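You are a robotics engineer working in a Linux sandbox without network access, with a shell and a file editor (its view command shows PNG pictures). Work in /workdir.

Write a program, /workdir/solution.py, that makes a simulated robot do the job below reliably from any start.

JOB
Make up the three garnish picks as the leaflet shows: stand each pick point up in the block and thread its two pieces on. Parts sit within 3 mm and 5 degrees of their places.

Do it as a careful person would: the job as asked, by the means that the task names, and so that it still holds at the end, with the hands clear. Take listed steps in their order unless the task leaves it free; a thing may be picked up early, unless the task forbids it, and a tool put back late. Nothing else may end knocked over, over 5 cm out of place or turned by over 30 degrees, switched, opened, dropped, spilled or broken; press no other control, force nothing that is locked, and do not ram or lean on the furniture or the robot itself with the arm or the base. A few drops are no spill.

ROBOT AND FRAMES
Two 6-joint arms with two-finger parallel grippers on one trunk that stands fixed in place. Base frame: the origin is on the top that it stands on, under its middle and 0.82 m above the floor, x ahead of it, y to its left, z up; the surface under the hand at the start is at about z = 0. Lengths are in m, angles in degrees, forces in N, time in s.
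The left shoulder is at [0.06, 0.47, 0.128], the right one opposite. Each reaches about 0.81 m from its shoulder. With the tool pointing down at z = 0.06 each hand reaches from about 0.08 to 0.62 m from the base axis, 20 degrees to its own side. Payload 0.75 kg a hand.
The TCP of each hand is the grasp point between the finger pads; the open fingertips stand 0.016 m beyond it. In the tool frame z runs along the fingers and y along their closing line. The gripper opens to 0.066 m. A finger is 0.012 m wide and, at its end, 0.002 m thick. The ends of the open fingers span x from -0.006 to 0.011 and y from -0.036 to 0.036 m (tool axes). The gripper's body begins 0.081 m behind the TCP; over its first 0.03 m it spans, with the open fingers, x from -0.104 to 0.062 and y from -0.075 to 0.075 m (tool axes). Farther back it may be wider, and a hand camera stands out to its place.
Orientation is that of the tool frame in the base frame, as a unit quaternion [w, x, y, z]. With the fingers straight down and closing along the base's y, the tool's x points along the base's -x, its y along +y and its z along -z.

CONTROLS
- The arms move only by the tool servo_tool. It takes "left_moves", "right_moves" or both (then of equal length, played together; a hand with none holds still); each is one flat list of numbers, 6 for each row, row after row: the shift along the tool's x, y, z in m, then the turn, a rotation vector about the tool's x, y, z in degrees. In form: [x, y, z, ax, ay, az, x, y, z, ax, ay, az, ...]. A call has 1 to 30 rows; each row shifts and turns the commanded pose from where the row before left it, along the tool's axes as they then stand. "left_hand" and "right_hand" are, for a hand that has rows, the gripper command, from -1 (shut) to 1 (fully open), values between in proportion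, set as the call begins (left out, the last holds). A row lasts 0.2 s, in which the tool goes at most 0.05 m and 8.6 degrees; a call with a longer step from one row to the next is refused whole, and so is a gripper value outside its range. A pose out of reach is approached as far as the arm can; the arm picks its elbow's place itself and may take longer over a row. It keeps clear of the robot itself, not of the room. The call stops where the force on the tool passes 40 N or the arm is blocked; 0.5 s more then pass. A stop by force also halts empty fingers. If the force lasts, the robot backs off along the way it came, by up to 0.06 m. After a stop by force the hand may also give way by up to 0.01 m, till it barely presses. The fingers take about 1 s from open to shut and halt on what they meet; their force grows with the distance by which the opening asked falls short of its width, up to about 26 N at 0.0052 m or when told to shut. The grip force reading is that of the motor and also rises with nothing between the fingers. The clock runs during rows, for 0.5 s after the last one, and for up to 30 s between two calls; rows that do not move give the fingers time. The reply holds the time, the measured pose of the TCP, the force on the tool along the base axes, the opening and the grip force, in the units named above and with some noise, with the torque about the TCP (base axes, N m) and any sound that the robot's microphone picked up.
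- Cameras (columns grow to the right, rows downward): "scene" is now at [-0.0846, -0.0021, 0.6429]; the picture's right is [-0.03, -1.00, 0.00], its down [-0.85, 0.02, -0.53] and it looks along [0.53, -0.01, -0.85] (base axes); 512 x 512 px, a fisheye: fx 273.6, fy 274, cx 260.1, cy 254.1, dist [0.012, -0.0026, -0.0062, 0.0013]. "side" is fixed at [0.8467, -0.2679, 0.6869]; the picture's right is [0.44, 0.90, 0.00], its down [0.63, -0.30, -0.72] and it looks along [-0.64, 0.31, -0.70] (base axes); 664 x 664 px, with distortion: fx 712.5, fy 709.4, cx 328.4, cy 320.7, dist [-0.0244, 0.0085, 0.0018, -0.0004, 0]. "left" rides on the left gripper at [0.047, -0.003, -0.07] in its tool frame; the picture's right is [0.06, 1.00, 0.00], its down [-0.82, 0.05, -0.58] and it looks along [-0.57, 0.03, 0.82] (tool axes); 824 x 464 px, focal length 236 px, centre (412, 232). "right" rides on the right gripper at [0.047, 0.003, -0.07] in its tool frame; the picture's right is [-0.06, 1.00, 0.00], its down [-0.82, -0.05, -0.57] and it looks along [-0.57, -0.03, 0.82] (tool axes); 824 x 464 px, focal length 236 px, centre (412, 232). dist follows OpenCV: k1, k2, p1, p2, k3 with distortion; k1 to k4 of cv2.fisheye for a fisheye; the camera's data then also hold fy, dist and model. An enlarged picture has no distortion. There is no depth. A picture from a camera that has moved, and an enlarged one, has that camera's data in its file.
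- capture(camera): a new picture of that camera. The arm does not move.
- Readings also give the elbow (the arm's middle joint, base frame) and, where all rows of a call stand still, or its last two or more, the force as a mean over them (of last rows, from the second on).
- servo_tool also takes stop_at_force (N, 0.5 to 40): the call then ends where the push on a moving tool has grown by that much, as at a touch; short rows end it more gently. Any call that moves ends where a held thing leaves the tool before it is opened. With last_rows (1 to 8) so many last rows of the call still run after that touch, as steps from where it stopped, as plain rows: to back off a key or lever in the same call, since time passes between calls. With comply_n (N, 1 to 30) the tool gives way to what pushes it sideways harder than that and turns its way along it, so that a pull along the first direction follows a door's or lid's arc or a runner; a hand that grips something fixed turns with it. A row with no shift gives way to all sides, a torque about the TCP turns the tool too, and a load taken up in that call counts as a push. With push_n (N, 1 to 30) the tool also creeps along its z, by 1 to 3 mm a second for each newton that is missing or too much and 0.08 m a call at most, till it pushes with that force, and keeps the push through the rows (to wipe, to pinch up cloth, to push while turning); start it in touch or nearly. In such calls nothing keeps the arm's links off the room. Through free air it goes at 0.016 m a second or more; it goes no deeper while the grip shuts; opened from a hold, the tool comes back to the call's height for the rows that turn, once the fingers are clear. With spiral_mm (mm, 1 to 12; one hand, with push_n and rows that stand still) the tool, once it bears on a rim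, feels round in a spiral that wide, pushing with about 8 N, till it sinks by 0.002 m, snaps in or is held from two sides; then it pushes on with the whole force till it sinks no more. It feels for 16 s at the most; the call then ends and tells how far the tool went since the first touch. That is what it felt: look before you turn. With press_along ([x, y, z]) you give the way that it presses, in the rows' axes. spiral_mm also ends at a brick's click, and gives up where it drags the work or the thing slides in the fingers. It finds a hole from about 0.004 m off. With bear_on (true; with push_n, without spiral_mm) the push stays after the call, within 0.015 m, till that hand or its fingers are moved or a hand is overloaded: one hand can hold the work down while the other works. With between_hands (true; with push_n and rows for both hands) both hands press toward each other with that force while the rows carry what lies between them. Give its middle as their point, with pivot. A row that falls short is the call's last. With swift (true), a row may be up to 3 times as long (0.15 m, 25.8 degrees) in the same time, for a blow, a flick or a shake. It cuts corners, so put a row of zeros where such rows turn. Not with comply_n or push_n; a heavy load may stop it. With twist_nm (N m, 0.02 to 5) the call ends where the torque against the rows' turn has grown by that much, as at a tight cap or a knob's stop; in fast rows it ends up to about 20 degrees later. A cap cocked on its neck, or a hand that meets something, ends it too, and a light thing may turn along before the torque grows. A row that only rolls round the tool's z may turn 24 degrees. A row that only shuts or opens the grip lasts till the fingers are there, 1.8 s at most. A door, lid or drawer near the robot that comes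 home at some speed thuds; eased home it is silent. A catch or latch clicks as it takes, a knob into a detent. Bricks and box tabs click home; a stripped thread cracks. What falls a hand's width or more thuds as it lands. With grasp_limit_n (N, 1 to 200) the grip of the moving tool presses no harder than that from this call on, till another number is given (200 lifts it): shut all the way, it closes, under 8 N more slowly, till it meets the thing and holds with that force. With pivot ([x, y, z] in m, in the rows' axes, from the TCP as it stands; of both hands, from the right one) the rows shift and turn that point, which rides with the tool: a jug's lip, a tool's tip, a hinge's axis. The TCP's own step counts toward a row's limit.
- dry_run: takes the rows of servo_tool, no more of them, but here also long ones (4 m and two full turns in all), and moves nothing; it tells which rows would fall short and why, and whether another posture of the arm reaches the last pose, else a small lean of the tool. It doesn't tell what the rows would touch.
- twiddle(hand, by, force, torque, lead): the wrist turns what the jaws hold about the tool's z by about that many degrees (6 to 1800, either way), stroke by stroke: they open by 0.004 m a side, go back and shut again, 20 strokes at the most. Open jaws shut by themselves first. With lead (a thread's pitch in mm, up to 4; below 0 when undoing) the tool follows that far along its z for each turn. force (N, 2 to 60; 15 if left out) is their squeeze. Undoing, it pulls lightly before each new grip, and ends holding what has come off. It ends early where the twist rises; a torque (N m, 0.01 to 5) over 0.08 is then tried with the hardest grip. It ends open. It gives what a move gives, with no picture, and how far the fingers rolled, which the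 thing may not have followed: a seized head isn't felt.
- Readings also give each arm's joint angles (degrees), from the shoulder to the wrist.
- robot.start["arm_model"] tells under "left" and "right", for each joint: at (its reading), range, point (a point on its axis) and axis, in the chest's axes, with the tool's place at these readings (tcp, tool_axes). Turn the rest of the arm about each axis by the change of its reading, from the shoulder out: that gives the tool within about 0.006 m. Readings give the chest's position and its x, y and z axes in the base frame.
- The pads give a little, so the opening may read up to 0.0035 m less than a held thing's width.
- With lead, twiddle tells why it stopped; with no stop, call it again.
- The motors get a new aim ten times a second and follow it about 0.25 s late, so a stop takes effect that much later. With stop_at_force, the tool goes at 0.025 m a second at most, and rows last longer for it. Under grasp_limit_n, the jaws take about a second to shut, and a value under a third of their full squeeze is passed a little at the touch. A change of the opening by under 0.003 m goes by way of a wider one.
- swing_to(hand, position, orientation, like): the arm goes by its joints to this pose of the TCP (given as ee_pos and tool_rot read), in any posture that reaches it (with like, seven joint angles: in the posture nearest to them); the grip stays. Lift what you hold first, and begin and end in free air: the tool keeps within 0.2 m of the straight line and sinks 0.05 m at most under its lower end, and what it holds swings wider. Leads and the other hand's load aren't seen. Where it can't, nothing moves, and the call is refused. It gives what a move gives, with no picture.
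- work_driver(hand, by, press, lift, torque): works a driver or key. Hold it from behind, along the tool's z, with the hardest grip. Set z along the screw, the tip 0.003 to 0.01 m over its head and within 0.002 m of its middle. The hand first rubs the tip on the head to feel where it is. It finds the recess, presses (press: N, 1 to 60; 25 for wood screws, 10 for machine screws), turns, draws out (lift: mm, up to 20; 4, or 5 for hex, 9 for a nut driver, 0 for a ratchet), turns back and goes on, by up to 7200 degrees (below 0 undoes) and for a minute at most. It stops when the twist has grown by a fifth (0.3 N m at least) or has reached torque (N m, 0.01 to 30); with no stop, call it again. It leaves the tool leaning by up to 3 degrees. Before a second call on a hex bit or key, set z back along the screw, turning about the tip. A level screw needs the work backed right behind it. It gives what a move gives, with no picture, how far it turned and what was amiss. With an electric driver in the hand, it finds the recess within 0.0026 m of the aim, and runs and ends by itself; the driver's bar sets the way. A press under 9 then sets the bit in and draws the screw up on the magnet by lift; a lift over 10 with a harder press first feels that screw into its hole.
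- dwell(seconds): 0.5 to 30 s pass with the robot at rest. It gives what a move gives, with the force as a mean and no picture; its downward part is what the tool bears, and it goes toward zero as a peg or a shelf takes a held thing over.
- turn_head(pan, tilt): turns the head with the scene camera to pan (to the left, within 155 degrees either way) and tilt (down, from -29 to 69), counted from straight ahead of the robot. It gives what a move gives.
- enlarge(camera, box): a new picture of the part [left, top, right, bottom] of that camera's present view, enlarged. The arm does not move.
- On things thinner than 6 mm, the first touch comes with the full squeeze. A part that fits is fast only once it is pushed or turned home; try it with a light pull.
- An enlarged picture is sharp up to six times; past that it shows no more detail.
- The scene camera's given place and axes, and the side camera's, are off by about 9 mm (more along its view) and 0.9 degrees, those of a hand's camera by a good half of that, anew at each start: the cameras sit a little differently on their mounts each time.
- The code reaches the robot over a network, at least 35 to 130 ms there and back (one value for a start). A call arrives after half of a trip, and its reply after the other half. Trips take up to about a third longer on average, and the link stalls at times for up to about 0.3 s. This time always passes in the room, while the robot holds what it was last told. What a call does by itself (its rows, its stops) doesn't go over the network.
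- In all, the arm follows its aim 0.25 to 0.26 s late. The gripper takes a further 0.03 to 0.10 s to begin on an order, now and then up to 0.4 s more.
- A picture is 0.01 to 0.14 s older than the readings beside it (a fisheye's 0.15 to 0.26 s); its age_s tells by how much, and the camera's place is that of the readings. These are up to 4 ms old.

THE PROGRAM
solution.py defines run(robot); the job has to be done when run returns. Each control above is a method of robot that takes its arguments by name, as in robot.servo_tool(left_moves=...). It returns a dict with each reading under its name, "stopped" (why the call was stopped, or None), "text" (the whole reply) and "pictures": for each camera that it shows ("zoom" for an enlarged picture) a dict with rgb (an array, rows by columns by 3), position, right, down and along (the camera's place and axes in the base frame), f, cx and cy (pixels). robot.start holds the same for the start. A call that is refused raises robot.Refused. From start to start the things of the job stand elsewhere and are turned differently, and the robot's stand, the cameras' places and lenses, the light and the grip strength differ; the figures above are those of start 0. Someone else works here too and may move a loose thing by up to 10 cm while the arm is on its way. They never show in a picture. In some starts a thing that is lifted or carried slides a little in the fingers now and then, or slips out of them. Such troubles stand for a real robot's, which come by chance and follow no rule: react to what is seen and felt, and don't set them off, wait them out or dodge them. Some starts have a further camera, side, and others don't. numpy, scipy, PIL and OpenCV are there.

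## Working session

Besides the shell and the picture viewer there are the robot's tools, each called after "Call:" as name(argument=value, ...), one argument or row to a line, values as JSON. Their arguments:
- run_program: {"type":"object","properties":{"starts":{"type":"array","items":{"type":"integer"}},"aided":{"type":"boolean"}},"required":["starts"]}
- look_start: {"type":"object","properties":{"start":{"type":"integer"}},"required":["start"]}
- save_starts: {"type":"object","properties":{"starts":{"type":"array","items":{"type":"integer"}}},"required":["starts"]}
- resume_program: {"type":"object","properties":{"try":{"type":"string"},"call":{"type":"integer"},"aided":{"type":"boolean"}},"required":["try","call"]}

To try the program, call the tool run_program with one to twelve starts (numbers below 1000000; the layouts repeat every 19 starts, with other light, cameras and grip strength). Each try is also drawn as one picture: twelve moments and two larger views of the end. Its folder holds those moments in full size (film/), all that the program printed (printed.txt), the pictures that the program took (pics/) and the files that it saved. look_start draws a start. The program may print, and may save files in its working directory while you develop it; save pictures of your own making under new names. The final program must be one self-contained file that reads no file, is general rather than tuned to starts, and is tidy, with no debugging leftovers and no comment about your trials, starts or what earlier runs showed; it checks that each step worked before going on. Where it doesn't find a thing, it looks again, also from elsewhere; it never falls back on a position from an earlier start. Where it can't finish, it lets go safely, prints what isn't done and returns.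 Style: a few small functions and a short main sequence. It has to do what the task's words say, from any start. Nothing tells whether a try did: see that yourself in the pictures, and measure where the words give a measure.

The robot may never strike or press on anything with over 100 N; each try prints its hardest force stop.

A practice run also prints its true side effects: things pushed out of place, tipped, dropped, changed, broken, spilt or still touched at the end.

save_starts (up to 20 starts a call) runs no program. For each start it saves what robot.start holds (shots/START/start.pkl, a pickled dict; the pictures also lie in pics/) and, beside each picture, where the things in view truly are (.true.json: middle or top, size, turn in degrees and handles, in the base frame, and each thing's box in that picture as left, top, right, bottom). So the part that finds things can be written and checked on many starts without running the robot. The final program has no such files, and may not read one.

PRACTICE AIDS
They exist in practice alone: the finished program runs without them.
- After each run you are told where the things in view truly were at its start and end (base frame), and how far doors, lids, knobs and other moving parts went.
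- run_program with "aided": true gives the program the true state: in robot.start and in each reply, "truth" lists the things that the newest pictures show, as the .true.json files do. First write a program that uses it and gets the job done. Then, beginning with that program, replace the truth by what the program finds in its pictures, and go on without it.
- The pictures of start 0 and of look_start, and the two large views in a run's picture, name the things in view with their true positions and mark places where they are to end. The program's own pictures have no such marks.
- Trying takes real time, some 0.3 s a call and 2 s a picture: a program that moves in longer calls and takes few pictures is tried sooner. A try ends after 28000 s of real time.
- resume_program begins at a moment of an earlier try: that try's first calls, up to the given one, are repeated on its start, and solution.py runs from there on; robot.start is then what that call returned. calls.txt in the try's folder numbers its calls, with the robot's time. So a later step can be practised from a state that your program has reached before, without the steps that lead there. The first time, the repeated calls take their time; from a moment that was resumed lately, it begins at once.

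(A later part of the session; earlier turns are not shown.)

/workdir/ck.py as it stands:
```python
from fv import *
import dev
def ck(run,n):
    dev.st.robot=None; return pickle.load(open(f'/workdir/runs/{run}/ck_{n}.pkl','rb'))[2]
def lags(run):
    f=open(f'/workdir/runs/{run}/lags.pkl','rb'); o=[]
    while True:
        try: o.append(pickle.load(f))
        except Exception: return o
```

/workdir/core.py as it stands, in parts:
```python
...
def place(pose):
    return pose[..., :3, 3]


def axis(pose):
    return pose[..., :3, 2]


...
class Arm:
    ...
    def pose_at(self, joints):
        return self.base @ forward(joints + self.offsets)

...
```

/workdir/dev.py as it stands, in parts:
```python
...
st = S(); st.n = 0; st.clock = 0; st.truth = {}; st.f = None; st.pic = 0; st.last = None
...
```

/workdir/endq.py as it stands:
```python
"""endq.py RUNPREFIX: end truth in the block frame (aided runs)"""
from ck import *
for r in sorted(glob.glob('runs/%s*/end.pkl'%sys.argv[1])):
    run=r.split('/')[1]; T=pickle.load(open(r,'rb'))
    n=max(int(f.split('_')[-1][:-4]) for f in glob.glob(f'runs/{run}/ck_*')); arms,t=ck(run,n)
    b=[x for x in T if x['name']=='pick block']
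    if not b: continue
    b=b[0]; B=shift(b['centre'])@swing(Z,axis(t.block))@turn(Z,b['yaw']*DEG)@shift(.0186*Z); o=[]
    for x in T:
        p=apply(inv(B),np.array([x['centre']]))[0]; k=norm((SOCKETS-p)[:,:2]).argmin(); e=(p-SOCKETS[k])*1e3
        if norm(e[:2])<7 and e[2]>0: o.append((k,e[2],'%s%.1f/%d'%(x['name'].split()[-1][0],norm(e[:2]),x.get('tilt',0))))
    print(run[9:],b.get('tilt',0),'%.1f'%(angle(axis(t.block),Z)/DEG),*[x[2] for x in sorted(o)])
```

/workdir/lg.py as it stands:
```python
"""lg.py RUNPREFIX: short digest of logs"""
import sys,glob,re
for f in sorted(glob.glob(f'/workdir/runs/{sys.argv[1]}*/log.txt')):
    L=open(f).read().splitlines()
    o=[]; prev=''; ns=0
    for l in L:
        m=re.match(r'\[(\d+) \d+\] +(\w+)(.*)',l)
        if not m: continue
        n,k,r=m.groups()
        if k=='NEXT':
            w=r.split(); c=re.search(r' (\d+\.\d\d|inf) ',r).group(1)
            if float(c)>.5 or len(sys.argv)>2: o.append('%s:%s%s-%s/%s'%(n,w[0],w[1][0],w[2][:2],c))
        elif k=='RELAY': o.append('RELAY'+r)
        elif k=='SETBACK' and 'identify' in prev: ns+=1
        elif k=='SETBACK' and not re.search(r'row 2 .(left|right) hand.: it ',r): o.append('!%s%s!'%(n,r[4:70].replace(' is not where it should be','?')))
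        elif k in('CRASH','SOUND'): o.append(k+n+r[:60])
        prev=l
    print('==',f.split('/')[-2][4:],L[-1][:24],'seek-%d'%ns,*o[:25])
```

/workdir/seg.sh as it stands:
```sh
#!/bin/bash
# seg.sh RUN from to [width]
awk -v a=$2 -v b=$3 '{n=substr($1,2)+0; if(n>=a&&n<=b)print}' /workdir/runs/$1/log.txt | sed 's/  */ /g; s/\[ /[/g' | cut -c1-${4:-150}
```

Call:
run_program(
  starts=[0,2,3,4,6,7,12,27,28,33,36,39],
  aided=true,
)

```text
start 0: the program ran to its end; ended at 1084 s after 524 calls; force stops 0; side effects: none; picture: runs/030_start0/film.png
truly, at the start (base frame, m): pick block middle [0.31, 0.02, 0.028], turned -90.0 degrees; bamboo pick middle [0.287, 0.166, 0.016], turned -90.0 degrees; green olive middle [0.181, 0.0, 0.013], turned -146.0 degrees; black olive middle [0.167, -0.18, 0.012], turned 93.0 degrees; bamboo pick middle [0.287, 0.208, 0.016], turned -90.0 degrees; pitted cherry middle [0.316, -0.279, 0.01], turned 8.0 degrees; pitted cherry middle [0.153, 0.059, 0.01], turned 21.0 degrees; bamboo pick middle [0.287, 0.25, 0.016], turned -90.0 degrees; pearl onion middle [0.218, -0.187, 0.02], turned 152.0 degrees; green olive middle [0.165, 0.155, 0.009], turned -41.0 degrees; teal garnish board middle [0.29, 0.02, 0.005], turned -90.0 degrees; garnish leaflet middle [0.65, -0.08, 0.133], turned -97.0 degrees; top tool unit drawer middle [0.18, -0.022, -0.128], slid to 0.0 (shut 0.0, open 0.475)
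truly, at the end (base frame, m): pick block middle [0.31, 0.02, 0.028], turned -90.0 degrees; bamboo pick middle [0.318, 0.089, 0.083], turned -90.0 degrees; green olive middle [0.317, 0.09, 0.07], turned -154.0 degrees; black olive middle [0.317, 0.09, 0.095], turned 156.0 degrees; bamboo pick middle [0.318, 0.019, 0.083], turned -90.0 degrees; pitted cherry middle [0.319, 0.02, 0.087], turned -151.0 degrees; pitted cherry middle [0.318, 0.02, 0.067], turned -22.0 degrees; bamboo pick middle [0.318, -0.051, 0.083], turned 0.0 degrees; pearl onion middle [0.319, -0.05, 0.067], turned -83.0 degrees; green olive middle [0.317, -0.05, 0.09], turned -19.0 degrees; tumbler middle [0.245, -0.49, 0.046], turned -90.0 degrees; shot glass middle [0.235, 0.63, 0.03], turned -90.0 degrees; coaster middle [0.26, -0.61, 0.003], turned -90.0 degrees; shot glass middle [0.235, 0.71, 0.03], turned -90.0 degrees; coaster middle [0.25, -0.74, 0.003], turned -70.0 degrees; soda button middle [0.065, -0.74, 0.041], slid to -0.0 (shut 0.0, open 0.004)
truly, parts that move: top tool unit drawer slides from 0 (shut) to 475 (open) mm: 0 at the start, 0 to 0 on the way, 0 at the end; soda button slides from 0 (shut) to 4 (open) mm: -0 at the start, -0 to -0 on the way, -0 at the end
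Martini: done
Manhattan: done
Gibson: done

start 2: the program ran to its end; ended at 1036 s after 502 calls; force stops 0; side effects: none; picture: runs/030_start2/film.png
truly, at the start (base frame, m): pick block middle [0.317, 0.029, 0.028], turned -89.0 degrees; bamboo pick middle [0.292, 0.174, 0.016], turned -89.0 degrees; green olive middle [0.22, -0.032, 0.023], turned 20.0 degrees; black olive middle [0.22, -0.169, 0.022], turned -69.0 degrees; bamboo pick middle [0.291, 0.216, 0.016], turned -89.0 degrees; pitted cherry middle [0.148, -0.139, 0.01], turned -15.0 degrees; pitted cherry middle [0.226, 0.114, 0.02], turned 60.0 degrees; bamboo pick middle [0.29, 0.258, 0.016], turned -89.0 degrees; pearl onion middle [0.31, -0.258, 0.01], turned -145.0 degrees; green olive middle [0.148, 0.009, 0.013], turned 91.0 degrees; teal garnish board middle [0.297, 0.028, 0.005], turned -89.0 degrees; garnish leaflet middle [0.613, 0.048, 0.133], turned -108.0 degrees; top tool unit drawer middle [0.18, -0.022, -0.128], slid to 0.0 (shut 0.0, open 0.475); tumbler middle [0.245, -0.49, 0.046], turned -90.0 degrees
truly, at the end (base frame, m): pick block middle [0.318, 0.029, 0.028], turned -89.0 degrees; bamboo pick middle [0.326, 0.029, 0.083], turned 91.0 degrees; green olive middle [0.323, 0.099, 0.07], turned 94.0 degrees; black olive middle [0.323, 0.099, 0.095], turned 19.0 degrees; bamboo pick middle [0.327, -0.041, 0.083], turned -90.0 degrees; pitted cherry middle [0.325, 0.029, 0.067], turned 59.0 degrees; pitted cherry middle [0.325, 0.03, 0.087], turned -9.0 degrees; bamboo pick middle [0.325, 0.099, 0.083], turned -89.0 degrees; pearl onion middle [0.326, -0.041, 0.067], turned 3.0 degrees; green olive middle [0.327, -0.04, 0.09], turned 152.0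 degrees; tumbler middle [0.245, -0.49, 0.046], turned -90.0 degrees; shot glass middle [0.235, 0.63, 0.03], turned -90.0 degrees; coaster middle [0.26, -0.61, 0.003], turned -90.0 degrees; shot glass middle [0.235, 0.71, 0.03], turned -90.0 degrees; coaster middle [0.25, -0.74, 0.003], turned -70.0 degrees; soda button middle [0.065, -0.74, 0.041], slid to -0.0 (shut 0.0, open 0.004)
truly, parts that move: top tool unit drawer slides from 0 (shut) to 475 (open) mm: 0 at the start, 0 to 0 on the way, 0 at the end; soda button slides from 0 (shut) to 4 (open) mm: -0 at the start, -0 to -0 on the way, -0 at the end; second tool unit drawer slides from 0 (shut) to 475 (open) mm: 0 at the start, 0 to 0 on the way, 0 at the end; third tool unit drawer slides from 0 (shut) to 475 (open) mm: 0 at the start, 0 to 0 on the way, 0 at the end
Martini: done
Manhattan: done
Gibson: done

start 3: the program ran to its end; ended at 1005 s after 479 calls; force stops 0; side effects: none; picture: runs/030_start3/film.png
truly, at the start (base frame, m): pick block middle [0.259, 0.041, 0.027], turned -7.0 degrees; bamboo pick middle [0.287, 0.166, 0.016], turned -90.0 degrees; green olive middle [0.208, -0.059, 0.023], turned -162.0 degrees; black olive middle [0.14, -0.144, 0.012], turned -169.0 degrees; bamboo pick middle [0.287, 0.208, 0.016], turned -90.0 degrees; pitted cherry middle [0.31, -0.09, 0.02], turned -167.0 degrees; pitted cherry middle [0.177, -0.117, 0.01], turned -94.0 degrees; bamboo pick middle [0.287, 0.25, 0.016], turned -90.0 degrees; pearl onion middle [0.151, -0.1, 0.01], turned 1.0 degrees; green olive middle [0.165, -0.218, 0.013], turned -108.0 degrees; teal garnish board middle [0.29, 0.02, 0.005], turned -90.0 degrees; garnish leaflet middle [0.572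, -0.046, 0.133], turned -73.0 degrees; tumbler middle [0.245, -0.49, 0.046], turned -90.0 degrees; top tool unit drawer middle [0.18, -0.022, -0.128], slid to 0.0 (shut 0.0, open 0.475)
truly, at the end (base frame, m): pick block middle [0.259, 0.041, 0.027], turned -7.0 degrees; bamboo pick middle [0.328, 0.041, 0.083], turned -95.0 degrees; green olive middle [0.189, 0.058, 0.068], turned -113.0 degrees; black olive middle [0.188, 0.057, 0.093], turned -119.0 degrees; bamboo pick middle [0.189, 0.057, 0.081], turned 173.0 degrees; pitted cherry middle [0.258, 0.049, 0.066], turned -147.0 degrees; pitted cherry middle [0.259, 0.049, 0.086], turned -102.0 degrees; bamboo pick middle [0.259, 0.049, 0.082], turned -7.0 degrees; pearl onion middle [0.328, 0.041, 0.067], turned 31.0 degrees; green olive middle [0.327, 0.04, 0.09], turned -166.0 degrees; tumbler middle [0.245, -0.49, 0.046], turned -90.0 degrees; shot glass middle [0.235, 0.63, 0.03], turned -90.0 degrees; coaster middle [0.26, -0.61, 0.003], turned -90.0 degrees; shot glass middle [0.235, 0.71, 0.03], turned -90.0 degrees; coaster middle [0.25, -0.74, 0.003], turned -70.0 degrees; soda button middle [0.065, -0.74, 0.041], slid to -0.0 (shut 0.0, open 0.004)
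truly, parts that move: top tool unit drawer slides from 0 (shut) to 475 (open) mm: 0 at the start, 0 to 0 on the way, 0 at the end; soda button slides from 0 (shut) to 4 (open) mm: -0 at the start, -0 to -0 on the way, -0 at the end; second tool unit drawer slides from 0 (shut) to 475 (open) mm: 0 at the start, 0 to 0 on the way, 0 at the end
Martini: done
Manhattan: done
Gibson: done

start 4: the program ran to its end; ended at 1087 s after 531 calls; force stops 0; side effects: none; picture: runs/030_start4/film.png
truly, at the start (base frame, m): pick block middle [0.175, -0.209, 0.025], turned 178.0 degrees; bamboo pick middle [0.287, 0.016, 0.016], turned -90.0 degrees; green olive middle [0.409, -0.163, 0.009], turned -69.0 degrees; black olive middle [0.269, -0.407, 0.012], turned -117.0 degrees; bamboo pick middle [0.287, 0.058, 0.016], turned -90.0 degrees; pitted cherry middle [0.208, -0.008, 0.02], turned -106.0 degrees; pitted cherry middle [0.311, -0.021, 0.02], turned -59.0 degrees; bamboo pick middle [0.287, 0.1, 0.016], turned -90.0 degrees; pearl onion middle [0.216, -0.396, 0.01], turned 166.0 degrees; green olive middle [0.159, -0.366, 0.013], turned -163.0 degrees; shot glass middle [0.235, 0.48, 0.03], turned -90.0 degrees; shot glass middle [0.235, 0.56, 0.03], turned -90.0 degrees; tumbler middle [0.245, -0.64, 0.046], turned -90.0 degrees; teal garnish board middle [0.29, -0.13, 0.005], turned -90.0 degrees
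truly, at the end (base frame, m): pick block middle [0.173, -0.211, 0.025], turned 178.0 degrees; bamboo pick middle [0.099, -0.217, 0.075], turned 88.0 degrees; green olive middle [0.239, -0.223, 0.071], turned 123.0 degrees; black olive middle [0.238, -0.223, 0.096], turned 87.0 degrees; bamboo pick middle [0.239, -0.222, 0.084], turned 178.0 degrees; pitted cherry middle [0.17, -0.221, 0.063], turned -152.0 degrees; pitted cherry middle [0.169, -0.219, 0.083], turned -120.0 degrees; bamboo pick middle [0.169, -0.219, 0.079], turned 89.0 degrees; pearl onion middle [0.101, -0.217, 0.059], turned -134.0 degrees; green olive middle [0.1, -0.216, 0.082], turned -137.0 degrees; shot glass middle [0.235, 0.48, 0.03], turned -90.0 degrees; shot glass middle [0.235, 0.56, 0.03], turned -90.0 degrees; tumbler middle [0.245, -0.64, 0.046], turned -90.0 degrees; coaster middle [0.26, -0.76, 0.003], turned -90.0 degrees
truly, parts that move: top tool unit drawer slides from 0 (shut) to 475 (open) mm: 0 at the start, 0 to 0 on the way, 0 at the end; second tool unit drawer slides from 0 (shut) to 475 (open) mm: 0 at the start, 0 to 0 on the way, 0 at the end; third tool unit drawer slides from 0 (shut) to 475 (open) mm: 0 at the start, 0 to 0 on the way, 0 at the end
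Martini: done
Manhattan: done
Gibson: done

start 6: the program ran to its end; ended at 1376 s after 693 calls; force stops 0; side effects: none; picture: runs/030_start6/film.png
truly, at the start (base frame, m): pick block middle [0.229, 0.061, 0.027], turned 8.0 degrees; bamboo pick middle [0.278, 0.172, 0.016], turned -89.0 degrees; green olive middle [0.215, -0.046, 0.023], turned -65.0 degrees; black olive middle [0.167, -0.156, 0.009], turned 91.0 degrees; bamboo pick middle [0.277, 0.214, 0.016], turned -89.0 degrees; pitted cherry middle [0.133, -0.097, 0.011], turned -55.0 degrees; pitted cherry middle [0.402, 0.018, 0.01], turned 91.0 degrees; bamboo pick middle [0.277, 0.256, 0.016], turned -89.0 degrees; pearl onion middle [0.314, -0.252, 0.01], turned 92.0 degrees; green olive middle [0.236, -0.113, 0.023], turned -47.0 degrees; teal garnish board middle [0.283, 0.026, 0.005], turned -89.0 degrees; garnish leaflet middle [0.615, -0.029, 0.133], turned -75.0 degrees; top tool unit drawer middle [0.18, -0.022, -0.128], slid to 0.0 (shut 0.0, open 0.475); tumbler middle [0.245, -0.49, 0.046], turned -90.0 degrees
truly, at the end (base frame, m): pick block middle [0.229, 0.06, 0.027], turned 8.0 degrees; bamboo pick middle [0.297, 0.078, 0.083], turned -172.0 degrees; green olive middle [0.158, 0.06, 0.068], turned -27.0 degrees; black olive middle [0.167, -0.156, 0.009], turned 91.0 degrees; bamboo pick middle [0.158, 0.058, 0.081], turned 99.0 degrees; pitted cherry middle [0.228, 0.068, 0.066], turned 93.0 degrees; pitted cherry middle [0.402, 0.018, 0.01], turned 91.0 degrees; bamboo pick middle [0.227, 0.068, 0.082], turned -172.0 degrees; pearl onion middle [0.296, 0.077, 0.067], turned -165.0 degrees; green olive middle [0.236, -0.113, 0.023], turned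 -47.0 degrees; tumbler middle [0.245, -0.49, 0.046], turned -90.0 degrees; shot glass middle [0.235, 0.63, 0.03], turned -90.0 degrees; coaster middle [0.26, -0.61, 0.003], turned -90.0 degrees; shot glass middle [0.235, 0.71, 0.03], turned -90.0 degrees; coaster middle [0.25, -0.74, 0.003], turned -70.0 degrees; soda button middle [0.065, -0.74, 0.041], slid to -0.0 (shut 0.0, open 0.004)
truly, parts that move: top tool unit drawer slides from 0 (shut) to 475 (open) mm: 0 at the start, 0 to 0 on the way, 0 at the end; soda button slides from 0 (shut) to 4 (open) mm: -0 at the start, -0 to -0 on the way, -0 at the end; second tool unit drawer slides from 0 (shut) to 475 (open) mm: 0 at the start, 0 to 0 on the way, 0 at the end
Giving up: the onion is not where it should be.
Martini: not done, lacks black olive
Manhattan: not done, lacks cherry
Gibson: not done, lacks onion, green olive

start 7: the program ran to its end; ended at 433 s after 215 calls; force stops 0; side effects: none; picture: runs/030_start7/film.png
truly, at the start (base frame, m): pick block middle [0.31, 0.02, 0.028], turned -90.0 degrees; bamboo pick middle [0.287, 0.166, 0.016], turned -90.0 degrees; green olive middle [0.185, -0.15, 0.013], turned 9.0 degrees; black olive middle [0.221, 0.101, 0.022], turned 167.0 degrees; bamboo pick middle [0.287, 0.208, 0.016], turned -90.0 degrees; pitted cherry middle [0.166, -0.197, 0.01], turned -105.0 degrees; pitted cherry middle [0.375, -0.223, 0.02], turned -67.0 degrees; bamboo pick middle [0.287, 0.25, 0.016], turned -90.0 degrees; pearl onion middle [0.155, -0.079, 0.01], turned 30.0 degrees; green olive middle [0.199, 0.022, 0.023], turned -25.0 degrees; teal garnish board middle [0.29, 0.02, 0.005], turned -90.0 degrees; tumbler middle [0.245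, -0.49, 0.046], turned -90.0 degrees; garnish leaflet middle [0.638, 0.091, 0.133], turned -82.0 degrees; top tool unit drawer middle [0.18, -0.022, -0.128], slid to 0.0 (shut 0.0, open 0.475)
truly, at the end (base frame, m): pick block middle [0.369, 0.02, 0.049], turned -90.0 degrees; bamboo pick middle [0.421, 0.211, 0.006], turned 59.0 degrees; green olive middle [0.185, -0.15, 0.013], turned 9.0 degrees; black olive middle [0.219, 0.101, 0.022], turned 167.0 degrees; bamboo pick middle [0.423, 0.017, 0.034], turned -93.0 degrees; pitted cherry middle [0.166, -0.197, 0.01], turned -105.0 degrees; pitted cherry middle [0.375, -0.223, 0.02], turned -67.0 degrees; bamboo pick middle [0.287, 0.25, 0.016], turned -90.0 degrees; pearl onion middle [0.155, -0.079, 0.01], turned 30.0 degrees; green olive middle [0.199, 0.022, 0.023], turned -25.0 degrees; tumbler middle [0.245, -0.49, 0.046], turned -90.0 degrees; shot glass middle [0.235, 0.63, 0.03], turned -90.0 degrees; coaster middle [0.26, -0.61, 0.003], turned -90.0 degrees; shot glass middle [0.235, 0.71, 0.03], turned -90.0 degrees; coaster middle [0.25, -0.74, 0.003], turned -70.0 degrees; soda button middle [0.065, -0.74, 0.041], slid to -0.0 (shut 0.0, open 0.004)
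truly, parts that move: top tool unit drawer slides from 0 (shut) to 475 (open) mm: 0 at the start, 0 to 0 on the way, 0 at the end; soda button slides from 0 (shut) to 4 (open) mm: -0 at the start, -0 to -0 on the way, -0 at the end; second tool unit drawer slides from 0 (shut) to 475 (open) mm: 0 at the start, 0 to 0 on the way, 0 at the end
Giving up: the block is not to be seen.
Martini: not done, lacks pick, green olive, black olive
Manhattan: not done, lacks cherry, cherry
Gibson: not done, lacks pick, onion, green olive

start 12: the program ran to its end; ended at 1383 s after 627 calls; force stops 0; side effects: none; picture: runs/030_start12/film.png
truly, at the start (base frame, m): pick block middle [0.272, -0.282, 0.018], turned -6.0 degrees; bamboo pick middle [0.316, 0.161, 0.016], turned -92.0 degrees; green olive middle [0.246, -0.112, 0.023], turned 163.0 degrees; black olive middle [0.136, -0.108, 0.012], turned -161.0 degrees; bamboo pick middle [0.318, 0.203, 0.016], turned -92.0 degrees; pitted cherry middle [0.147, 0.154, 0.01], turned -90.0 degrees; pitted cherry middle [0.267, 0.108, 0.02], turned 46.0 degrees; bamboo pick middle [0.32, 0.245, 0.016], turned -92.0 degrees; pearl onion middle [0.262, -0.063, 0.02], turned 98.0 degrees; green olive middle [0.151, -0.032, 0.013], turned -95.0 degrees; teal garnish board middle [0.313, 0.013, 0.005], turned -92.0 degrees; garnish leaflet middle [0.602, -0.075, 0.133], turned -100.0 degrees; top tool unit drawer middle [0.18, -0.022, -0.128], slid to 0.0 (shut 0.0, open 0.475); tumbler middle [0.245, -0.49, 0.046], turned -90.0 degrees
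truly, at the end (base frame, m): pick block middle [0.191, -0.32, 0.018], turned -2.0 degrees; bamboo pick middle [0.191, -0.312, 0.073], turned 88.0 degrees; green olive middle [0.262, -0.313, 0.08], turned 47.0 degrees; black olive middle [0.121, -0.309, 0.085], turned 11.0 degrees; bamboo pick middle [0.261, -0.314, 0.073], turned 179.0 degrees; pitted cherry middle [0.191, -0.311, 0.077], turned 168.0 degrees; pitted cherry middle [0.192, -0.311, 0.057], turned -109.0 degrees; bamboo pick middle [0.122, -0.31, 0.073], turned -2.0 degrees; pearl onion middle [0.262, -0.314, 0.057], turned -60.0 degrees; green olive middle [0.122, -0.309, 0.06], turned 143.0 degrees; tumbler middle [0.245, -0.49, 0.046], turned -90.0 degrees; shot glass middle [0.235, 0.63, 0.03], turned -90.0 degrees; coaster middle [0.26, -0.61, 0.003], turned -90.0 degrees; shot glass middle [0.235, 0.71, 0.03], turned -90.0 degrees; coaster middle [0.25, -0.74, 0.003], turned -70.0 degrees; soda button middle [0.065, -0.74, 0.041], slid to -0.0 (shut 0.0, open 0.004)
truly, parts that move: top tool unit drawer slides from 0 (shut) to 475 (open) mm: 0 at the start, 0 to 0 on the way, 0 at the end; soda button slides from 0 (shut) to 4 (open) mm: -0 at the start, -0 to -0 on the way, -0 at the end; second tool unit drawer slides from 0 (shut) to 475 (open) mm: 0 at the start, 0 to 0 on the way, 0 at the end; third tool unit drawer slides from 0 (shut) to 475 (open) mm: 0 at the start, 0 to 0 on the way, 0 at the end
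Martini: done
Manhattan: done
Gibson: done

start 27: the program ran to its end; ended at 494 s after 238 calls; force stops 0; side effects: none; picture: runs/030_start27/film.png
truly, at the start (base frame, m): pick block middle [0.285, -0.078, 0.028], turned 38.0 degrees; bamboo pick middle [0.3, 0.071, 0.016], turned -90.0 degrees; green olive middle [0.394, -0.265, 0.023], turned -57.0 degrees; black olive middle [0.219, -0.22, 0.022], turned 18.0 degrees; bamboo pick middle [0.3, 0.113, 0.016], turned -90.0 degrees; pitted cherry middle [0.139, -0.288, 0.01], turned -46.0 degrees; pitted cherry middle [0.293, -0.363, 0.01], turned -68.0 degrees; bamboo pick middle [0.3, 0.155, 0.016], turned -90.0 degrees; pearl onion middle [0.292, -0.387, 0.01], turned 85.0 degrees; green olive middle [0.28, -0.229, 0.023], turned -73.0 degrees; shot glass middle [0.235, 0.53, 0.03], turned -90.0 degrees; shot glass middle [0.235, 0.61, 0.03], turned -90.0 degrees; tumbler middle [0.245, -0.59, 0.046], turned -90.0 degrees; coaster middle [0.26, -0.71, 0.003], turned -90.0 degrees
truly, at the end (base frame, m): pick block middle [0.285, -0.078, 0.028], turned 37.0 degrees; bamboo pick middle [0.3, 0.07, 0.016], turned -91.0 degrees; green olive middle [0.394, -0.265, 0.023], turned -57.0 degrees; black olive middle [0.219, -0.22, 0.022], turned 18.0 degrees; bamboo pick middle [0.304, 0.08, 0.016], turned -95.0 degrees; pitted cherry middle [0.139, -0.288, 0.01], turned -46.0 degrees; pitted cherry middle [0.293, -0.363, 0.01], turned -68.0 degrees; bamboo pick middle [0.225, -0.114, 0.083], turned 128.0 degrees; pearl onion middle [0.292, -0.387, 0.01], turned 85.0 degrees; green olive middle [0.28, -0.229, 0.023], turned -73.0 degrees; shot glass middle [0.235, 0.53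, 0.03], turned -90.0 degrees; tumbler middle [0.245, -0.59, 0.046], turned -90.0 degrees; shot glass middle [0.235, 0.61, 0.03], turned -90.0 degrees; coaster middle [0.26, -0.71, 0.003], turned -90.0 degrees
truly, parts that move: top tool unit drawer slides from 0 (shut) to 475 (open) mm: 0 at the start, 0 to 0 on the way, 0 at the end; second tool unit drawer slides from 0 (shut) to 475 (open) mm: 0 at the start, 0 to 0 on the way, 0 at the end
Giving up: the pick cannot be reached.
Martini: not done, lacks green olive, black olive
Manhattan: not done, lacks pick, cherry, cherry
Gibson: not done, lacks pick, onion, green olive

start 28: the program ran to its end; ended at 954 s after 665 calls; force stops 0; side effects: none; picture: runs/030_start28/film.png
truly, at the start (base frame, m): pick block middle [0.31, -0.18, 0.028], turned -90.0 degrees; bamboo pick middle [0.287, -0.034, 0.016], turned -90.0 degrees; green olive middle [0.398, -0.246, 0.013], turned -175.0 degrees; black olive middle [0.171, -0.123, 0.012], turned 44.0 degrees; bamboo pick middle [0.287, 0.008, 0.016], turned -90.0 degrees; pitted cherry middle [0.216, -0.481, 0.01], turned 99.0 degrees; pitted cherry middle [0.35, -0.335, 0.02], turned -41.0 degrees; bamboo pick middle [0.287, 0.05, 0.016], turned -90.0 degrees; pearl onion middle [0.181, -0.398, 0.01], turned 31.0 degrees; green olive middle [0.168, -0.238, 0.013], turned -33.0 degrees; shot glass middle [0.235, 0.43, 0.03], turned -90.0 degrees; shot glass middle [0.235, 0.51, 0.03], turned -90.0 degrees; teal garnish board middle [0.29, -0.18, 0.005], turned -90.0 degrees; garnish leaflet middle [0.644, -0.282, 0.133], turned -88.0 degrees
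truly, at the end (base frame, m): pick block middle [0.31, -0.18, 0.028], turned -90.0 degrees; bamboo pick middle [0.318, -0.18, 0.083], turned -90.0 degrees; green olive middle [0.398, -0.246, 0.013], turned -175.0 degrees; black olive middle [0.171, -0.123, 0.012], turned 44.0 degrees; bamboo pick middle [0.318, -0.25, 0.083], turned 2.0 degrees; pitted cherry middle [0.216, -0.481, 0.01], turned 99.0 degrees; pitted cherry middle [0.35, -0.335, 0.02], turned -41.0 degrees; bamboo pick middle [0.307, -0.15, 0.052], turned -176.0 degrees; pearl onion middle [0.181, -0.398, 0.01], turned 31.0 degrees; green olive middle [0.168, -0.238, 0.013], turned -33.0 degrees; shot glass middle [0.235, 0.43, 0.03], turned -90.0 degrees; shot glass middle [0.235, 0.51, 0.03], turned -90.0 degrees; tumbler middle [0.245, -0.69, 0.046], turned -90.0 degrees; teal garnish board middle [0.29, -0.18, 0.005], turned -90.0 degrees
truly, parts that move: top tool unit drawer slides from 0 (shut) to 475 (open) mm: 0 at the start, 0 to 0 on the way, 0 at the end; second tool unit drawer slides from 0 (shut) to 475 (open) mm: 0 at the start, 0 to 0 on the way, 0 at the end
Giving up: the pick is not where it should be.
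Martini: not done, lacks pick, green olive, black olive
Manhattan: not done, lacks cherry, cherry
Gibson: not done, lacks onion, green olive

start 33: the program ran to its end; ended at 1044 s after 509 calls; force stops 0; side effects: none; picture: runs/030_start33/film.png
truly, at the start (base frame, m): pick block middle [0.296, -0.094, 0.028], turned 165.0 degrees; bamboo pick middle [0.287, 0.016, 0.016], turned -90.0 degrees; green olive middle [0.323, -0.333, 0.023], turned 90.0 degrees; black olive middle [0.318, -0.433, 0.012], turned -114.0 degrees; bamboo pick middle [0.287, 0.058, 0.016], turned -90.0 degrees; pitted cherry middle [0.185, -0.396, 0.01], turned 94.0 degrees; pitted cherry middle [0.272, -0.213, 0.02], turned -75.0 degrees; bamboo pick middle [0.287, 0.1, 0.016], turned -90.0 degrees; pearl onion middle [0.163, -0.218, 0.01], turned 92.0 degrees; green olive middle [0.145, -0.267, 0.013], turned 173.0 degrees; shot glass middle [0.235, 0.48, 0.03], turned -90.0 degrees; tumbler middle [0.245, -0.64, 0.046], turned -90.0 degrees; shot glass middle [0.235, 0.56, 0.03], turned -90.0 degrees; coaster middle [0.26, -0.76, 0.003], turned -90.0 degrees; teal garnish board middle [0.29, -0.13, 0.005], turned -90.0 degrees
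truly, at the end (base frame, m): pick block middle [0.296, -0.094, 0.028], turned 165.0 degrees; bamboo pick middle [0.226, -0.084, 0.083], turned 165.0 degrees; green olive middle [0.361, -0.121, 0.07], turned 174.0 degrees; black olive middle [0.361, -0.12, 0.095], turned -18.0 degrees; bamboo pick middle [0.294, -0.102, 0.083], turned -15.0 degrees; pitted cherry middle [0.294, -0.102, 0.087], turned 61.0 degrees; pitted cherry middle [0.293, -0.103, 0.067], turned -54.0 degrees; bamboo pick middle [0.361, -0.12, 0.083], turned 165.0 degrees; pearl onion middle [0.227, -0.084, 0.067], turned 81.0 degrees; green olive middle [0.226, -0.085, 0.09], turned -107.0 degrees; shot glass middle [0.235, 0.48, 0.03], turned -90.0 degrees; shot glass middle [0.235, 0.56, 0.03], turned -90.0 degrees; tumbler middle [0.245, -0.64, 0.046], turned -90.0 degrees; coaster middle [0.26, -0.76, 0.003], turned -90.0 degrees
truly, parts that move: top tool unit drawer slides from 0 (shut) to 475 (open) mm: 0 at the start, 0 to 0 on the way, 0 at the end; second tool unit drawer slides from 0 (shut) to 475 (open) mm: 0 at the start, 0 to 0 on the way, 0 at the end; third tool unit drawer slides from 0 (shut) to 475 (open) mm: 0 at the start, 0 to 0 on the way, 0 at the end
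Martini: done
Manhattan: done
Gibson: done

start 36: the program ran to its end; ended at 1314 s after 822 calls; force stops 0; side effects: none; picture: runs/030_start36/film.png
truly, at the start (base frame, m): pick block middle [0.31, 0.038, 0.028], turned -90.0 degrees; bamboo pick middle [0.286, 0.184, 0.016], turned -90.0 degrees; green olive middle [0.238, -0.001, 0.023], turned 82.0 degrees; black olive middle [0.141, 0.043, 0.012], turned -151.0 degrees; bamboo pick middle [0.285, 0.226, 0.016], turned -90.0 degrees; pitted cherry middle [0.149, 0.0, 0.01], turned 154.0 degrees; pitted cherry middle [0.435, -0.188, 0.01], turned -65.0 degrees; bamboo pick middle [0.285, 0.268, 0.016], turned -90.0 degrees; pearl onion middle [0.275, -0.267, 0.01], turned 176.0 degrees; green olive middle [0.171, 0.177, 0.009], turned 114.0 degrees; teal garnish board middle [0.29, 0.038, 0.005], turned -90.0 degrees; garnish leaflet middle [0.614, -0.099, 0.133], turned -101.0 degrees; top tool unit drawer middle [0.18, -0.022, -0.128], slid to 0.0 (shut 0.0, open 0.475); tumbler middle [0.245, -0.49, 0.046], turned -90.0 degrees
truly, at the end (base frame, m): pick block middle [0.31, 0.038, 0.028], turned -90.0 degrees; bamboo pick middle [0.321, 0.035, 0.052], turned 87.0 degrees; green olive middle [0.238, -0.002, 0.023], turned 82.0 degrees; black olive middle [0.141, 0.043, 0.012], turned -151.0 degrees; bamboo pick middle [0.317, 0.108, 0.083], turned -89.0 degrees; pitted cherry middle [0.149, 0.0, 0.01], turned 154.0 degrees; pitted cherry middle [0.435, -0.188, 0.01], turned -65.0 degrees; bamboo pick middle [0.284, -0.163, 0.016], turned 1.0 degrees; pearl onion middle [0.275, -0.267, 0.01], turned 176.0 degrees; green olive middle [0.171, 0.177, 0.009], turned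 114.0 degrees; tumbler middle [0.245, -0.49, 0.046], turned -90.0 degrees; shot glass middle [0.235, 0.63, 0.03], turned -90.0 degrees; coaster middle [0.26, -0.61, 0.003], turned -90.0 degrees; shot glass middle [0.235, 0.71, 0.03], turned -90.0 degrees; coaster middle [0.25, -0.74, 0.003], turned -70.0 degrees; soda button middle [0.065, -0.74, 0.041], slid to -0.0 (shut 0.0, open 0.004)
truly, parts that move: top tool unit drawer slides from 0 (shut) to 475 (open) mm: 0 at the start, 0 to 0 on the way, 0 at the end; soda button slides from 0 (shut) to 4 (open) mm: -0 at the start, -0 to -0 on the way, -0 at the end
Giving up: the pick does not go into its place.
Martini: not done, lacks green olive, black olive
Manhattan: not done, lacks pick, cherry, cherry
Gibson: not done, lacks pick, onion, green olive

start 39: the program ran to its end; ended at 1092 s after 505 calls; force stops 0; side effects: none; picture: runs/030_start39/film.png
truly, at the start (base frame, m): pick block middle [0.155, 0.141, 0.023], turned 94.0 degrees; bamboo pick middle [0.294, 0.179, 0.016], turned -91.0 degrees; green olive middle [0.326, -0.081, 0.023], turned -59.0 degrees; black olive middle [0.311, 0.012, 0.022], turned 75.0 degrees; bamboo pick middle [0.294, 0.221, 0.016], turned -91.0 degrees; pitted cherry middle [0.299, 0.13, 0.02], turned -50.0 degrees; pitted cherry middle [0.317, -0.228, 0.011], turned -22.0 degrees; bamboo pick middle [0.295, 0.263, 0.016], turned -91.0 degrees; pearl onion middle [0.245, 0.059, 0.02], turned 157.0 degrees; green olive middle [0.203, -0.053, 0.023], turned 127.0 degrees; teal garnish board middle [0.294, 0.033, 0.005], turned -91.0 degrees; garnish leaflet middle [0.616, 0.035, 0.133], turned -71.0 degrees; top tool unit drawer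 middle [0.18, -0.022, -0.128], slid to 0.0 (shut 0.0, open 0.475)
truly, at the end (base frame, m): pick block middle [0.155, 0.141, 0.023], turned 94.0 degrees; bamboo pick middle [0.134, 0.21, 0.076], turned 94.0 degrees; green olive middle [0.145, 0.069, 0.063], turned 180.0 degrees; black olive middle [0.143, 0.071, 0.088], turned 89.0 degrees; bamboo pick middle [0.139, 0.14, 0.076], turned 94.0 degrees; pitted cherry middle [0.141, 0.14, 0.06], turned 10.0 degrees; pitted cherry middle [0.14, 0.14, 0.08], turned -6.0 degrees; bamboo pick middle [0.144, 0.071, 0.076], turned 94.0 degrees; pearl onion middle [0.137, 0.211, 0.06], turned -135.0 degrees; green olive middle [0.135, 0.209, 0.083], turned 118.0 degrees; tumbler middle [0.245, -0.49, 0.046], turned -90.0 degrees; shot glass middle [0.235, 0.63, 0.03], turned -90.0 degrees; coaster middle [0.26, -0.61, 0.003], turned -90.0 degrees; shot glass middle [0.235, 0.71, 0.03], turned -90.0 degrees; coaster middle [0.25, -0.74, 0.003], turned -70.0 degrees; soda button middle [0.065, -0.74, 0.041], slid to -0.0 (shut 0.0, open 0.004)
truly, parts that move: top tool unit drawer slides from 0 (shut) to 475 (open) mm: 0 at the start, 0 to 0 on the way, 0 at the end; soda button slides from 0 (shut) to 4 (open) mm: -0 at the start, -0 to -0 on the way, -0 at the end; second tool unit drawer slides from 0 (shut) to 475 (open) mm: 0 at the start, 0 to 0 on the way, 0 at the end
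Martini: done
Manhattan: done
Gibson: done
```

```bash
cd /workdir; python lg.py 030 | cut -c1-700; python endq.py 030 | grep -E "^(39|4) "; ./seg.sh 030_start7 165 190 150 | grep -v genexpr
```

```text
== start0 [524 1084] END cpu 120 M seek-4 !142 test drop 1! !144 left hand is empty! !166 block?! !173 pick did not go into its socket! !196 block?! !229 test drop 2! !231 left hand is empty! !254 block?! SOUND325 heard thud !327 test drop 4! !330 right hand is empty!
== start12 [627 1382] END cpu 227 M seek-4 !55 left arm could not be calibrated! 125:0l-pi/50.21 RELAY left 0.03 !139 test drop 0! 149:0l-pi/50.22 RELAY left 0.03 177:0l-pi/51.65 RELAY left 1.34 !181 pick lies otherwise than it seemed! 191:0l-pi/52.82 RELAY left 1.81 217:0l-pi/50.22 RELAY left 0.03 !264 pick did not go into its socket! 302:1r-pi/0.52 !316 test drop 1! !318 right hand is empty! SOUND587 heard thud !589 test drop 8! !591 right hand is empty!
== start2 [502 1036] END cpu 131 M seek-11 SOUND109 heard thud !111 test drop 0! !114 left hand is empty! !130 pick?! SOUND189 heard thud !191 test drop 1! !193 left hand is empty! !254 block?! SOUND317 heard thud !319 test drop 4! !321 left hand is empty!
== start27 [238 424] END cpu 146 MB seek-9 !110 test drop 0! !112 left hand is empty! !128 pick?! !197 left hand does not come to its place! 209:1l-pi/13.14 RELAY left 10.06 !209 pick cannot be reached! 216:1l-pi/13.14 RELAY left 10.06 !216 pick cannot be reached! 223:1l-pi/13.13 RELAY left 10.06 !223 pick cannot be reached! 230:1l-pi/13.13 RELAY left 10.06 !230 pick cannot be reached! 237:1l-pi/13.13 RELAY left 10.06 !237 pick cannot be reached!
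== start28 [665 954] END cpu 196 MB seek-262 !144 test drop 1! !147 left hand is empty! !187 pick did not go into its socket! !219 pick did not go into its socket! !250 pick did not go into its socket! !272 pick does not go into its place! 344:0r-pi/0.76 !347 pick?! 399:0r-pi/0.76 !403 pick?! !527 next part is nowhere to be seen! 578:0r-pi/0.89 !582 pick?! 635:0r-pi/1.05 RELAY right 0.05 !638 pick?! 659:0r-pi/0.79 !662 pick?!
== start3 [479 1005] END cpu 117 M seek-0 !110 test drop 0! !113 left hand is empty! !169 test drop 1! !171 left hand is empty! SOUND293 heard thud !295 test drop 4! !297 right hand is empty!
== start33 [509 1043] END cpu 119 M seek-0 SOUND148 heard thud !150 test drop 1! !153 left hand is empty! !179 block?! !214 test drop 2! !217 left hand is empty! 225:2l-pi/2.35 RELAY left 0.44 SOUND406 heard thud !408 test drop 6! !410 right hand is empty! 483:1r-ch/0.60 !495 pick's point?!
== start36 [822 1314] END cpu 227 M seek-202 !107 test drop 0! !110 left hand is empty! !151 left hand does not come to its place! !191 left hand does not come to its place! !226 pick did not go into its socket! !247 pick does not go into its place! !263 left hand does not come to its place! !329 right hand is empty! !355 pick?! 377:2l-pi/0.53 !381 pick?! 497:2r-pi/1.01 RELAY right 0.00 SOUND498 heard thud !500 pick?! !526 block?! !541 right hand does not come to its place! !583 right hand does not come to its place! !611 block?! !626 right hand does not come to its place! !649 pick does not go into its place! 672:1r-pi/0.55 !704 right hand does not come to its place! !732 block?! !747 right
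== start39 [505 1092] END cpu 128 M seek-0 !141 test drop 1! !143 left hand is empty! !199 test drop 2! !201 left hand is empty! SOUND357 heard thud !359 test drop 6! !361 left hand is empty! !407 cherry lies otherwise than it seemed! 449:2l-gr/1.53 RELAY left 0.17
== start4 [531 1086] END cpu 130 M seek-6 !115 pick did not go into its socket! SOUND170 heard thud !172 test drop 1! !175 left hand is empty! SOUND228 heard thud !230 test drop 2! !232 right hand is empty! 240:2r-pi/36.41 RELAY left 0.07 !423 right arm was stopped: stopped in row 13 (right hand): the held t! !425 right hand is empty! !517 pick's point?!
== start6 [693 1375] END cpu 234 M seek-88 !108 test drop 0! !110 left hand is empty! !168 test drop 1! !170 left hand is empty! !183 pick?! 195:2l-pi/0.73 !216 pick did not go into its socket! !249 pick did not go into its socket! !281 pick did not go into its socket! !304 pick does not go into its place! 332:1l-pi/0.65 367:2r-pi/1.82 RELAY left 0.95 !371 pick lies otherwise than it seemed! 388:2r-pi/1.83 RELAY left 0.99 !443 pick did not go into its socket! SOUND573 heard thud !575 test drop 5! !578 right hand is empty! 591:2l-on/2.24 !595 onion?! !616 onion?! !638 onion?! 656:2l-on/1.62
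== start7 [215 419] END cpu 85 MB  seek-0 !108 block?! SOUND139 heard thud !141 test drop 1! !144 left hand is empty! 152:0l-pi/11.87 RELAY left 1.98 !156 pick lies otherwise than it seemed! 166:0l-pi/12.67 RELAY left 2.65 !182 left hand is held up on its way! !202 block is not to be seen! !208 block is not to be seen! !214 block is not to be seen!
39 8 8.3 o1.6/8 p0.9/8 o1.2/8 c0.6/8 p0.3/8 c1.3/8 o1.2/8 p0.4/8 o1.8/8
4 4 3.8 o1.5/4 p0.3/4 o1.2/4 c1.8/4 p0.3/4 c0.3/4 o0.7/4 p0.4/4 o1.4/4
[166 333] NEXT 0 left pick 12.67 [0.26 0.1 0.02] -20
[166 333] RELAY left 2.65
[167 347] open 40.0 -> 39.9
[169 353] fit#104 sight<fetch pick 0.57 [-0.03 0.01 -0.96 -0.01 0.61 0.98]
[170 356] open 22.0 -> 22.1
[171 358] glide [-0.59 -0.72 1.86] [0.11 -0.01 0.32]
[172 360] settle [-0.39 0.09 0.58] [-0.07 -0.15 -0.16]
[173 363] glide [-0.33 -0.11 -0.31] [0.05 -0. -0.24]
[174 365] settle [-0.12 0.3 0. ] [-0.1 -0.01 0.09]
[175 367] open 0.0 -> 11.2
[176 370] glide [0.45 -0.41 -0.14] [-0.19 -0.07 -0.21]
[177 370] fit#105 sight<in_hand pick 0.58 [-0.73 0.29 -0.56 -0.11 0.02 -0.12]
[177 370] load [-18.85 -0.17 11.28] [0.98 -0. 0.19]
[178 376] carry tilt 11 [-46.49 37.02 65.95 -8. 67.41 -132.9 ]
[180 380] rest_at 1 [0.2 0.2 0. ]
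[182 384] rest_at 1 [-0. 0.1 0.1]
[182 384] SETBACK the left hand is held up on its way
[182 384] CHECKPOINT [0, 1, 0]
[183 388] carry tilt 11 [-25.13 21. 93.36 -13.24 65.03 -78.38]
[184 392] glide [0.85 -0.15 3.66] [0.4 0.11 -0. ]
```

```bash
cd /workdir && cat ck.py pv.py; python - <<'E'
from ck import *
for run in ('030_start7','030_start12'):
  for f in sorted(glob.glob(f'runs/{run}/ck_*'),key=lambda f:int(f.split('_')[-1][:-4]))[:7]:
    n=int(f.split('_')[-1][:-4]); ck(run,n); print(run,n,[(x['centre'],x.get('yaw'),x.get('tilt')) for x in dev.st.truth if 'block' in x['name']])
E
ls runs/030_start7/my | sort -n | grep png | tr '\n' ' ' | cut -c400-
```

```text
from fv import *
import dev
def ck(run,n):
    dev.st.robot=None; return pickle.load(open(f'/workdir/runs/{run}/ck_{n}.pkl','rb'))[2]
def lags(run):
    f=open(f'/workdir/runs/{run}/lags.pkl','rb'); o=[]
    while True:
        try: o.append(pickle.load(f))
        except Exception: return o
"""pv.py RUN n... : montage of program pictures"""
from dv import *
ims=[];lab=[];H=400
for a in sys.argv[1:]:
    if 'start' in a: run=a; continue
    if a[:2]=='-s': H=int(a[2:]); continue
    i=cv2.imread(f'/workdir/runs/{run}/my/{a}.png')[...,::-1]; ims.append(cv2.resize(i,None,fx=H/i.shape[0],fy=H/i.shape[0],interpolation=cv2.INTER_AREA)); lab.append(run[9:]+':'+a)
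sheet(ims,'v/m.png',min(len(ims),max(1,1650//max(i.shape[1] for i in ims))),labels=lab)
030_start7 87 []
030_start7 119 []
030_start7 144 []
030_start7 156 []
030_start7 182 []
030_start7 202 []
030_start7 208 []
030_start12 118 []
030_start12 139 []
030_start12 166 []
030_start12 181 []
030_start12 206 []
030_start12 233 []
030_start12 295 []
png 94.png 97.png 104.png 106.png 108.png 109.png 115.png 120.png 121.png 122.png 123.png 124.png 125.png 126.png 129.png 136.png 141.png 145.png 146.png 147.png 148.png 149.png 150.png 151.png 152.png 156.png 160.png 161.png 162.png 163.png 164.png 165.png 166.png 169.png 177.png 197.png 198.png 199.png 200.png 201.png 202.png 203.png 204.png 205.png 206.png 207.png 208.png 209.png 210.png 211.png 212.png 213.png 214.png 215.png 
```

```bash
cd /workdir && python pv.py 030_start7 -s330 166 169 201 215; ./seg.sh 030_start7 184 200 150 | grep -v genexpr; python - <<'E'
from ck import *
arms,t=ck('030_start7',182); a=arms[0]
for l in lags('030_start7'):
    if 176<=l[0]<=196: print(l[0],place(a.pose_at(l[2][1]))*1e3,place(a.pose_at(l[4]))*1e3,axis(a.pose_at(l[4])))
print({k.name:place(v) for k,v in t.known.items()})
E
./seg.sh 030_start12 0 120 150 | grep -v genexpr | head -30
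```

```text
[184 392] glide [0.85 -0.15 3.66] [0.4 0.11 -0. ]
[192 406] settle [0.57 -0.23 1.57] [0.28 0.07 0.25]
[193 409] open 22.0 -> 21.7
[194 412] glide [0.16 0. -1.36] [-0.16 -0.12 0.05]
176 [241.03  94.71  76.03] [241.47  94.29  75.9 ] [-0.17 -0.03 -0.98]
178 [419.41  55.69  65.7 ] [421.35  56.97  68.95] [ 0.03 -0.19 -0.98]
179 [419.41  55.69  24.7 ] [423.46  55.1   33.23] [ 0.04 -0.21 -0.98]
181 [419.41  55.69  24.7 ] [423.56  55.3   32.54] [ 0.04 -0.21 -0.98]
183 [437.34 251.2   65.7 ] [437.56 251.78  68.72] [-0.07 -0.18 -0.98]
184 [437.34 251.2   24.7 ] [438.19 251.05  28.36] [-0.07 -0.18 -0.98]
194 [437.34 251.2   65.7 ] [437.49 251.2   64.34] [-0.08 -0.18 -0.98]
195 [236.95 473.9  321.67] [236.87 473.4  323.08] [-0.    0.01 -1.  ]
{'board': array([ 0.29,  0.02, -0.  ]), 'block': array([0.31, 0.02, 0.05]), 'leaflet': array([0.58, 0.09, 0.04]), 'glass': array([ 0.25, -0.49,  0.09])}
[1 1] rest_at 1 [0.4 -1.3 -4.9]
[2 2] rest_at 1 [0.2 0.3 -2.1]
[22 16] fit#7 sight<identify pick 0.66 [-1.6 2.15 2.17 1.88 0.08 -0.23]
[23 16] fit#8 sight<identify pick 0.70 [-1.57 2.16 1.75 1.9 0.15 -0.22]
[24 16] fit#9 sight<identify pick 0.65 [-1.4 2.21 2.6 1.97 0.13 0.03]
[25 16] fit#10 sight<identify green olive 0.54 [1.32 -0.04 -2.47 -0.93 -1.79 10.6 ]
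[25 16] fit#11 sight<identify green olive 0.60 [2.23 -0.66 -4.03 1.84 -1.15 -159.95]
[26 16] fit#12 sight<identify green olive 0.38 [0.8 -0. -1.03 2.79 4.39 -0.65]
[26 16] fit#13 sight<identify green olive 0.39 [0.42 -0.09 -1.17 1.35 5.17 -30.49]
[26 16] SETBACK the green olive is not where it should be
[27 16] fit#14 sight<identify black olive 0.49 [-0.8 -0.27 -1.67 -0.15 -2.66 5.03]
[27 16] fit#15 sight<identify black olive 0.50 [0.56 -0.25 -1.52 -2.75 -1.43 129.33]
[28 16] fit#16 sight<identify cherry 0.62 [1.81 0.12 -1.75 0.43 -0.82 10.39]
[28 16] fit#17 sight<identify cherry 0.63 [1.12 0.35 -1.96 0.66 -0.71 -30.59]
[29 16] fit#18 sight<identify cherry 0.58 [0.9 -0.23 -0.84 -0.65 -1.47 4.63]
[29 16] fit#19 sight<identify cherry 0.59 [0.34 0.23 -0.89 -1.27 -1.04 57.34]
[30 16] fit#20 sight<identify onion 0.63 [1.73 -0.45 -2.49 -0.13 0.05 -0.91]
[30 16] fit#21 sight<identify onion 0.66 [1.35 -0.22 -2.33 -0.1 0.12 0. ]
[31 16] fit#22 sight<identify green olive 0.37 [0.87 -0.14 -1.23 2.21 4.36 -0.7 ]
[31 16] fit#23 sight<identify green olive 0.37 [0.65 -0.02 -1.42 1.28 4.48 -30.43]
[49 81] SETBACK the block is not to be seen
[51 90] cal [284.99 286.09 9.63 14.65 219.11 2.34 2.73 6.18] [134.98 33.82 -4.22 -0.22 0.25 -0.31] [-3.93 -0.62 0.72 2.1 -0.29 -1.07]
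[55 101] SETBACK the left arm could not be calibrated
[80 140] cal [0.51 0.15 0.7 0.4 0.43 0.17 1.13 0.87] [-2.18 -5.86 0.48 0.11 -0.43 0.02] [0.1 0.35 -0.27 1.2 -0.37 -0.72]
[82 145] cal [0.51 0.12 0.61 0.32 0.48 0.16 1.37 0.91 0.58] [-0.49 -6.68 2.6 0.06 -0.07 -0.02] [-0.13 0.08 0.57 1.67 -1.06 -0.86]
[112 217] cal [2.21 1.29 1.29 0.95 1.2 1.18 0.75 0.89] [4.28 -4.05 -0.54 -0.08 0.26 0.09] [0.61 -0.08 -0.42 -1.53 0.02 0.86]
[114 222] cal [2.08 1.37 1.31 0.93 1.35 1.45 0.79 1.21 1.95] [4.44 -4.22 -0.77 -0.05 0.25 0.1 ] [0.66 -0.11 -0.38 -1.52 -0. 0.92]
[118 236] CHECKPOINT [0, 0, 0]
```

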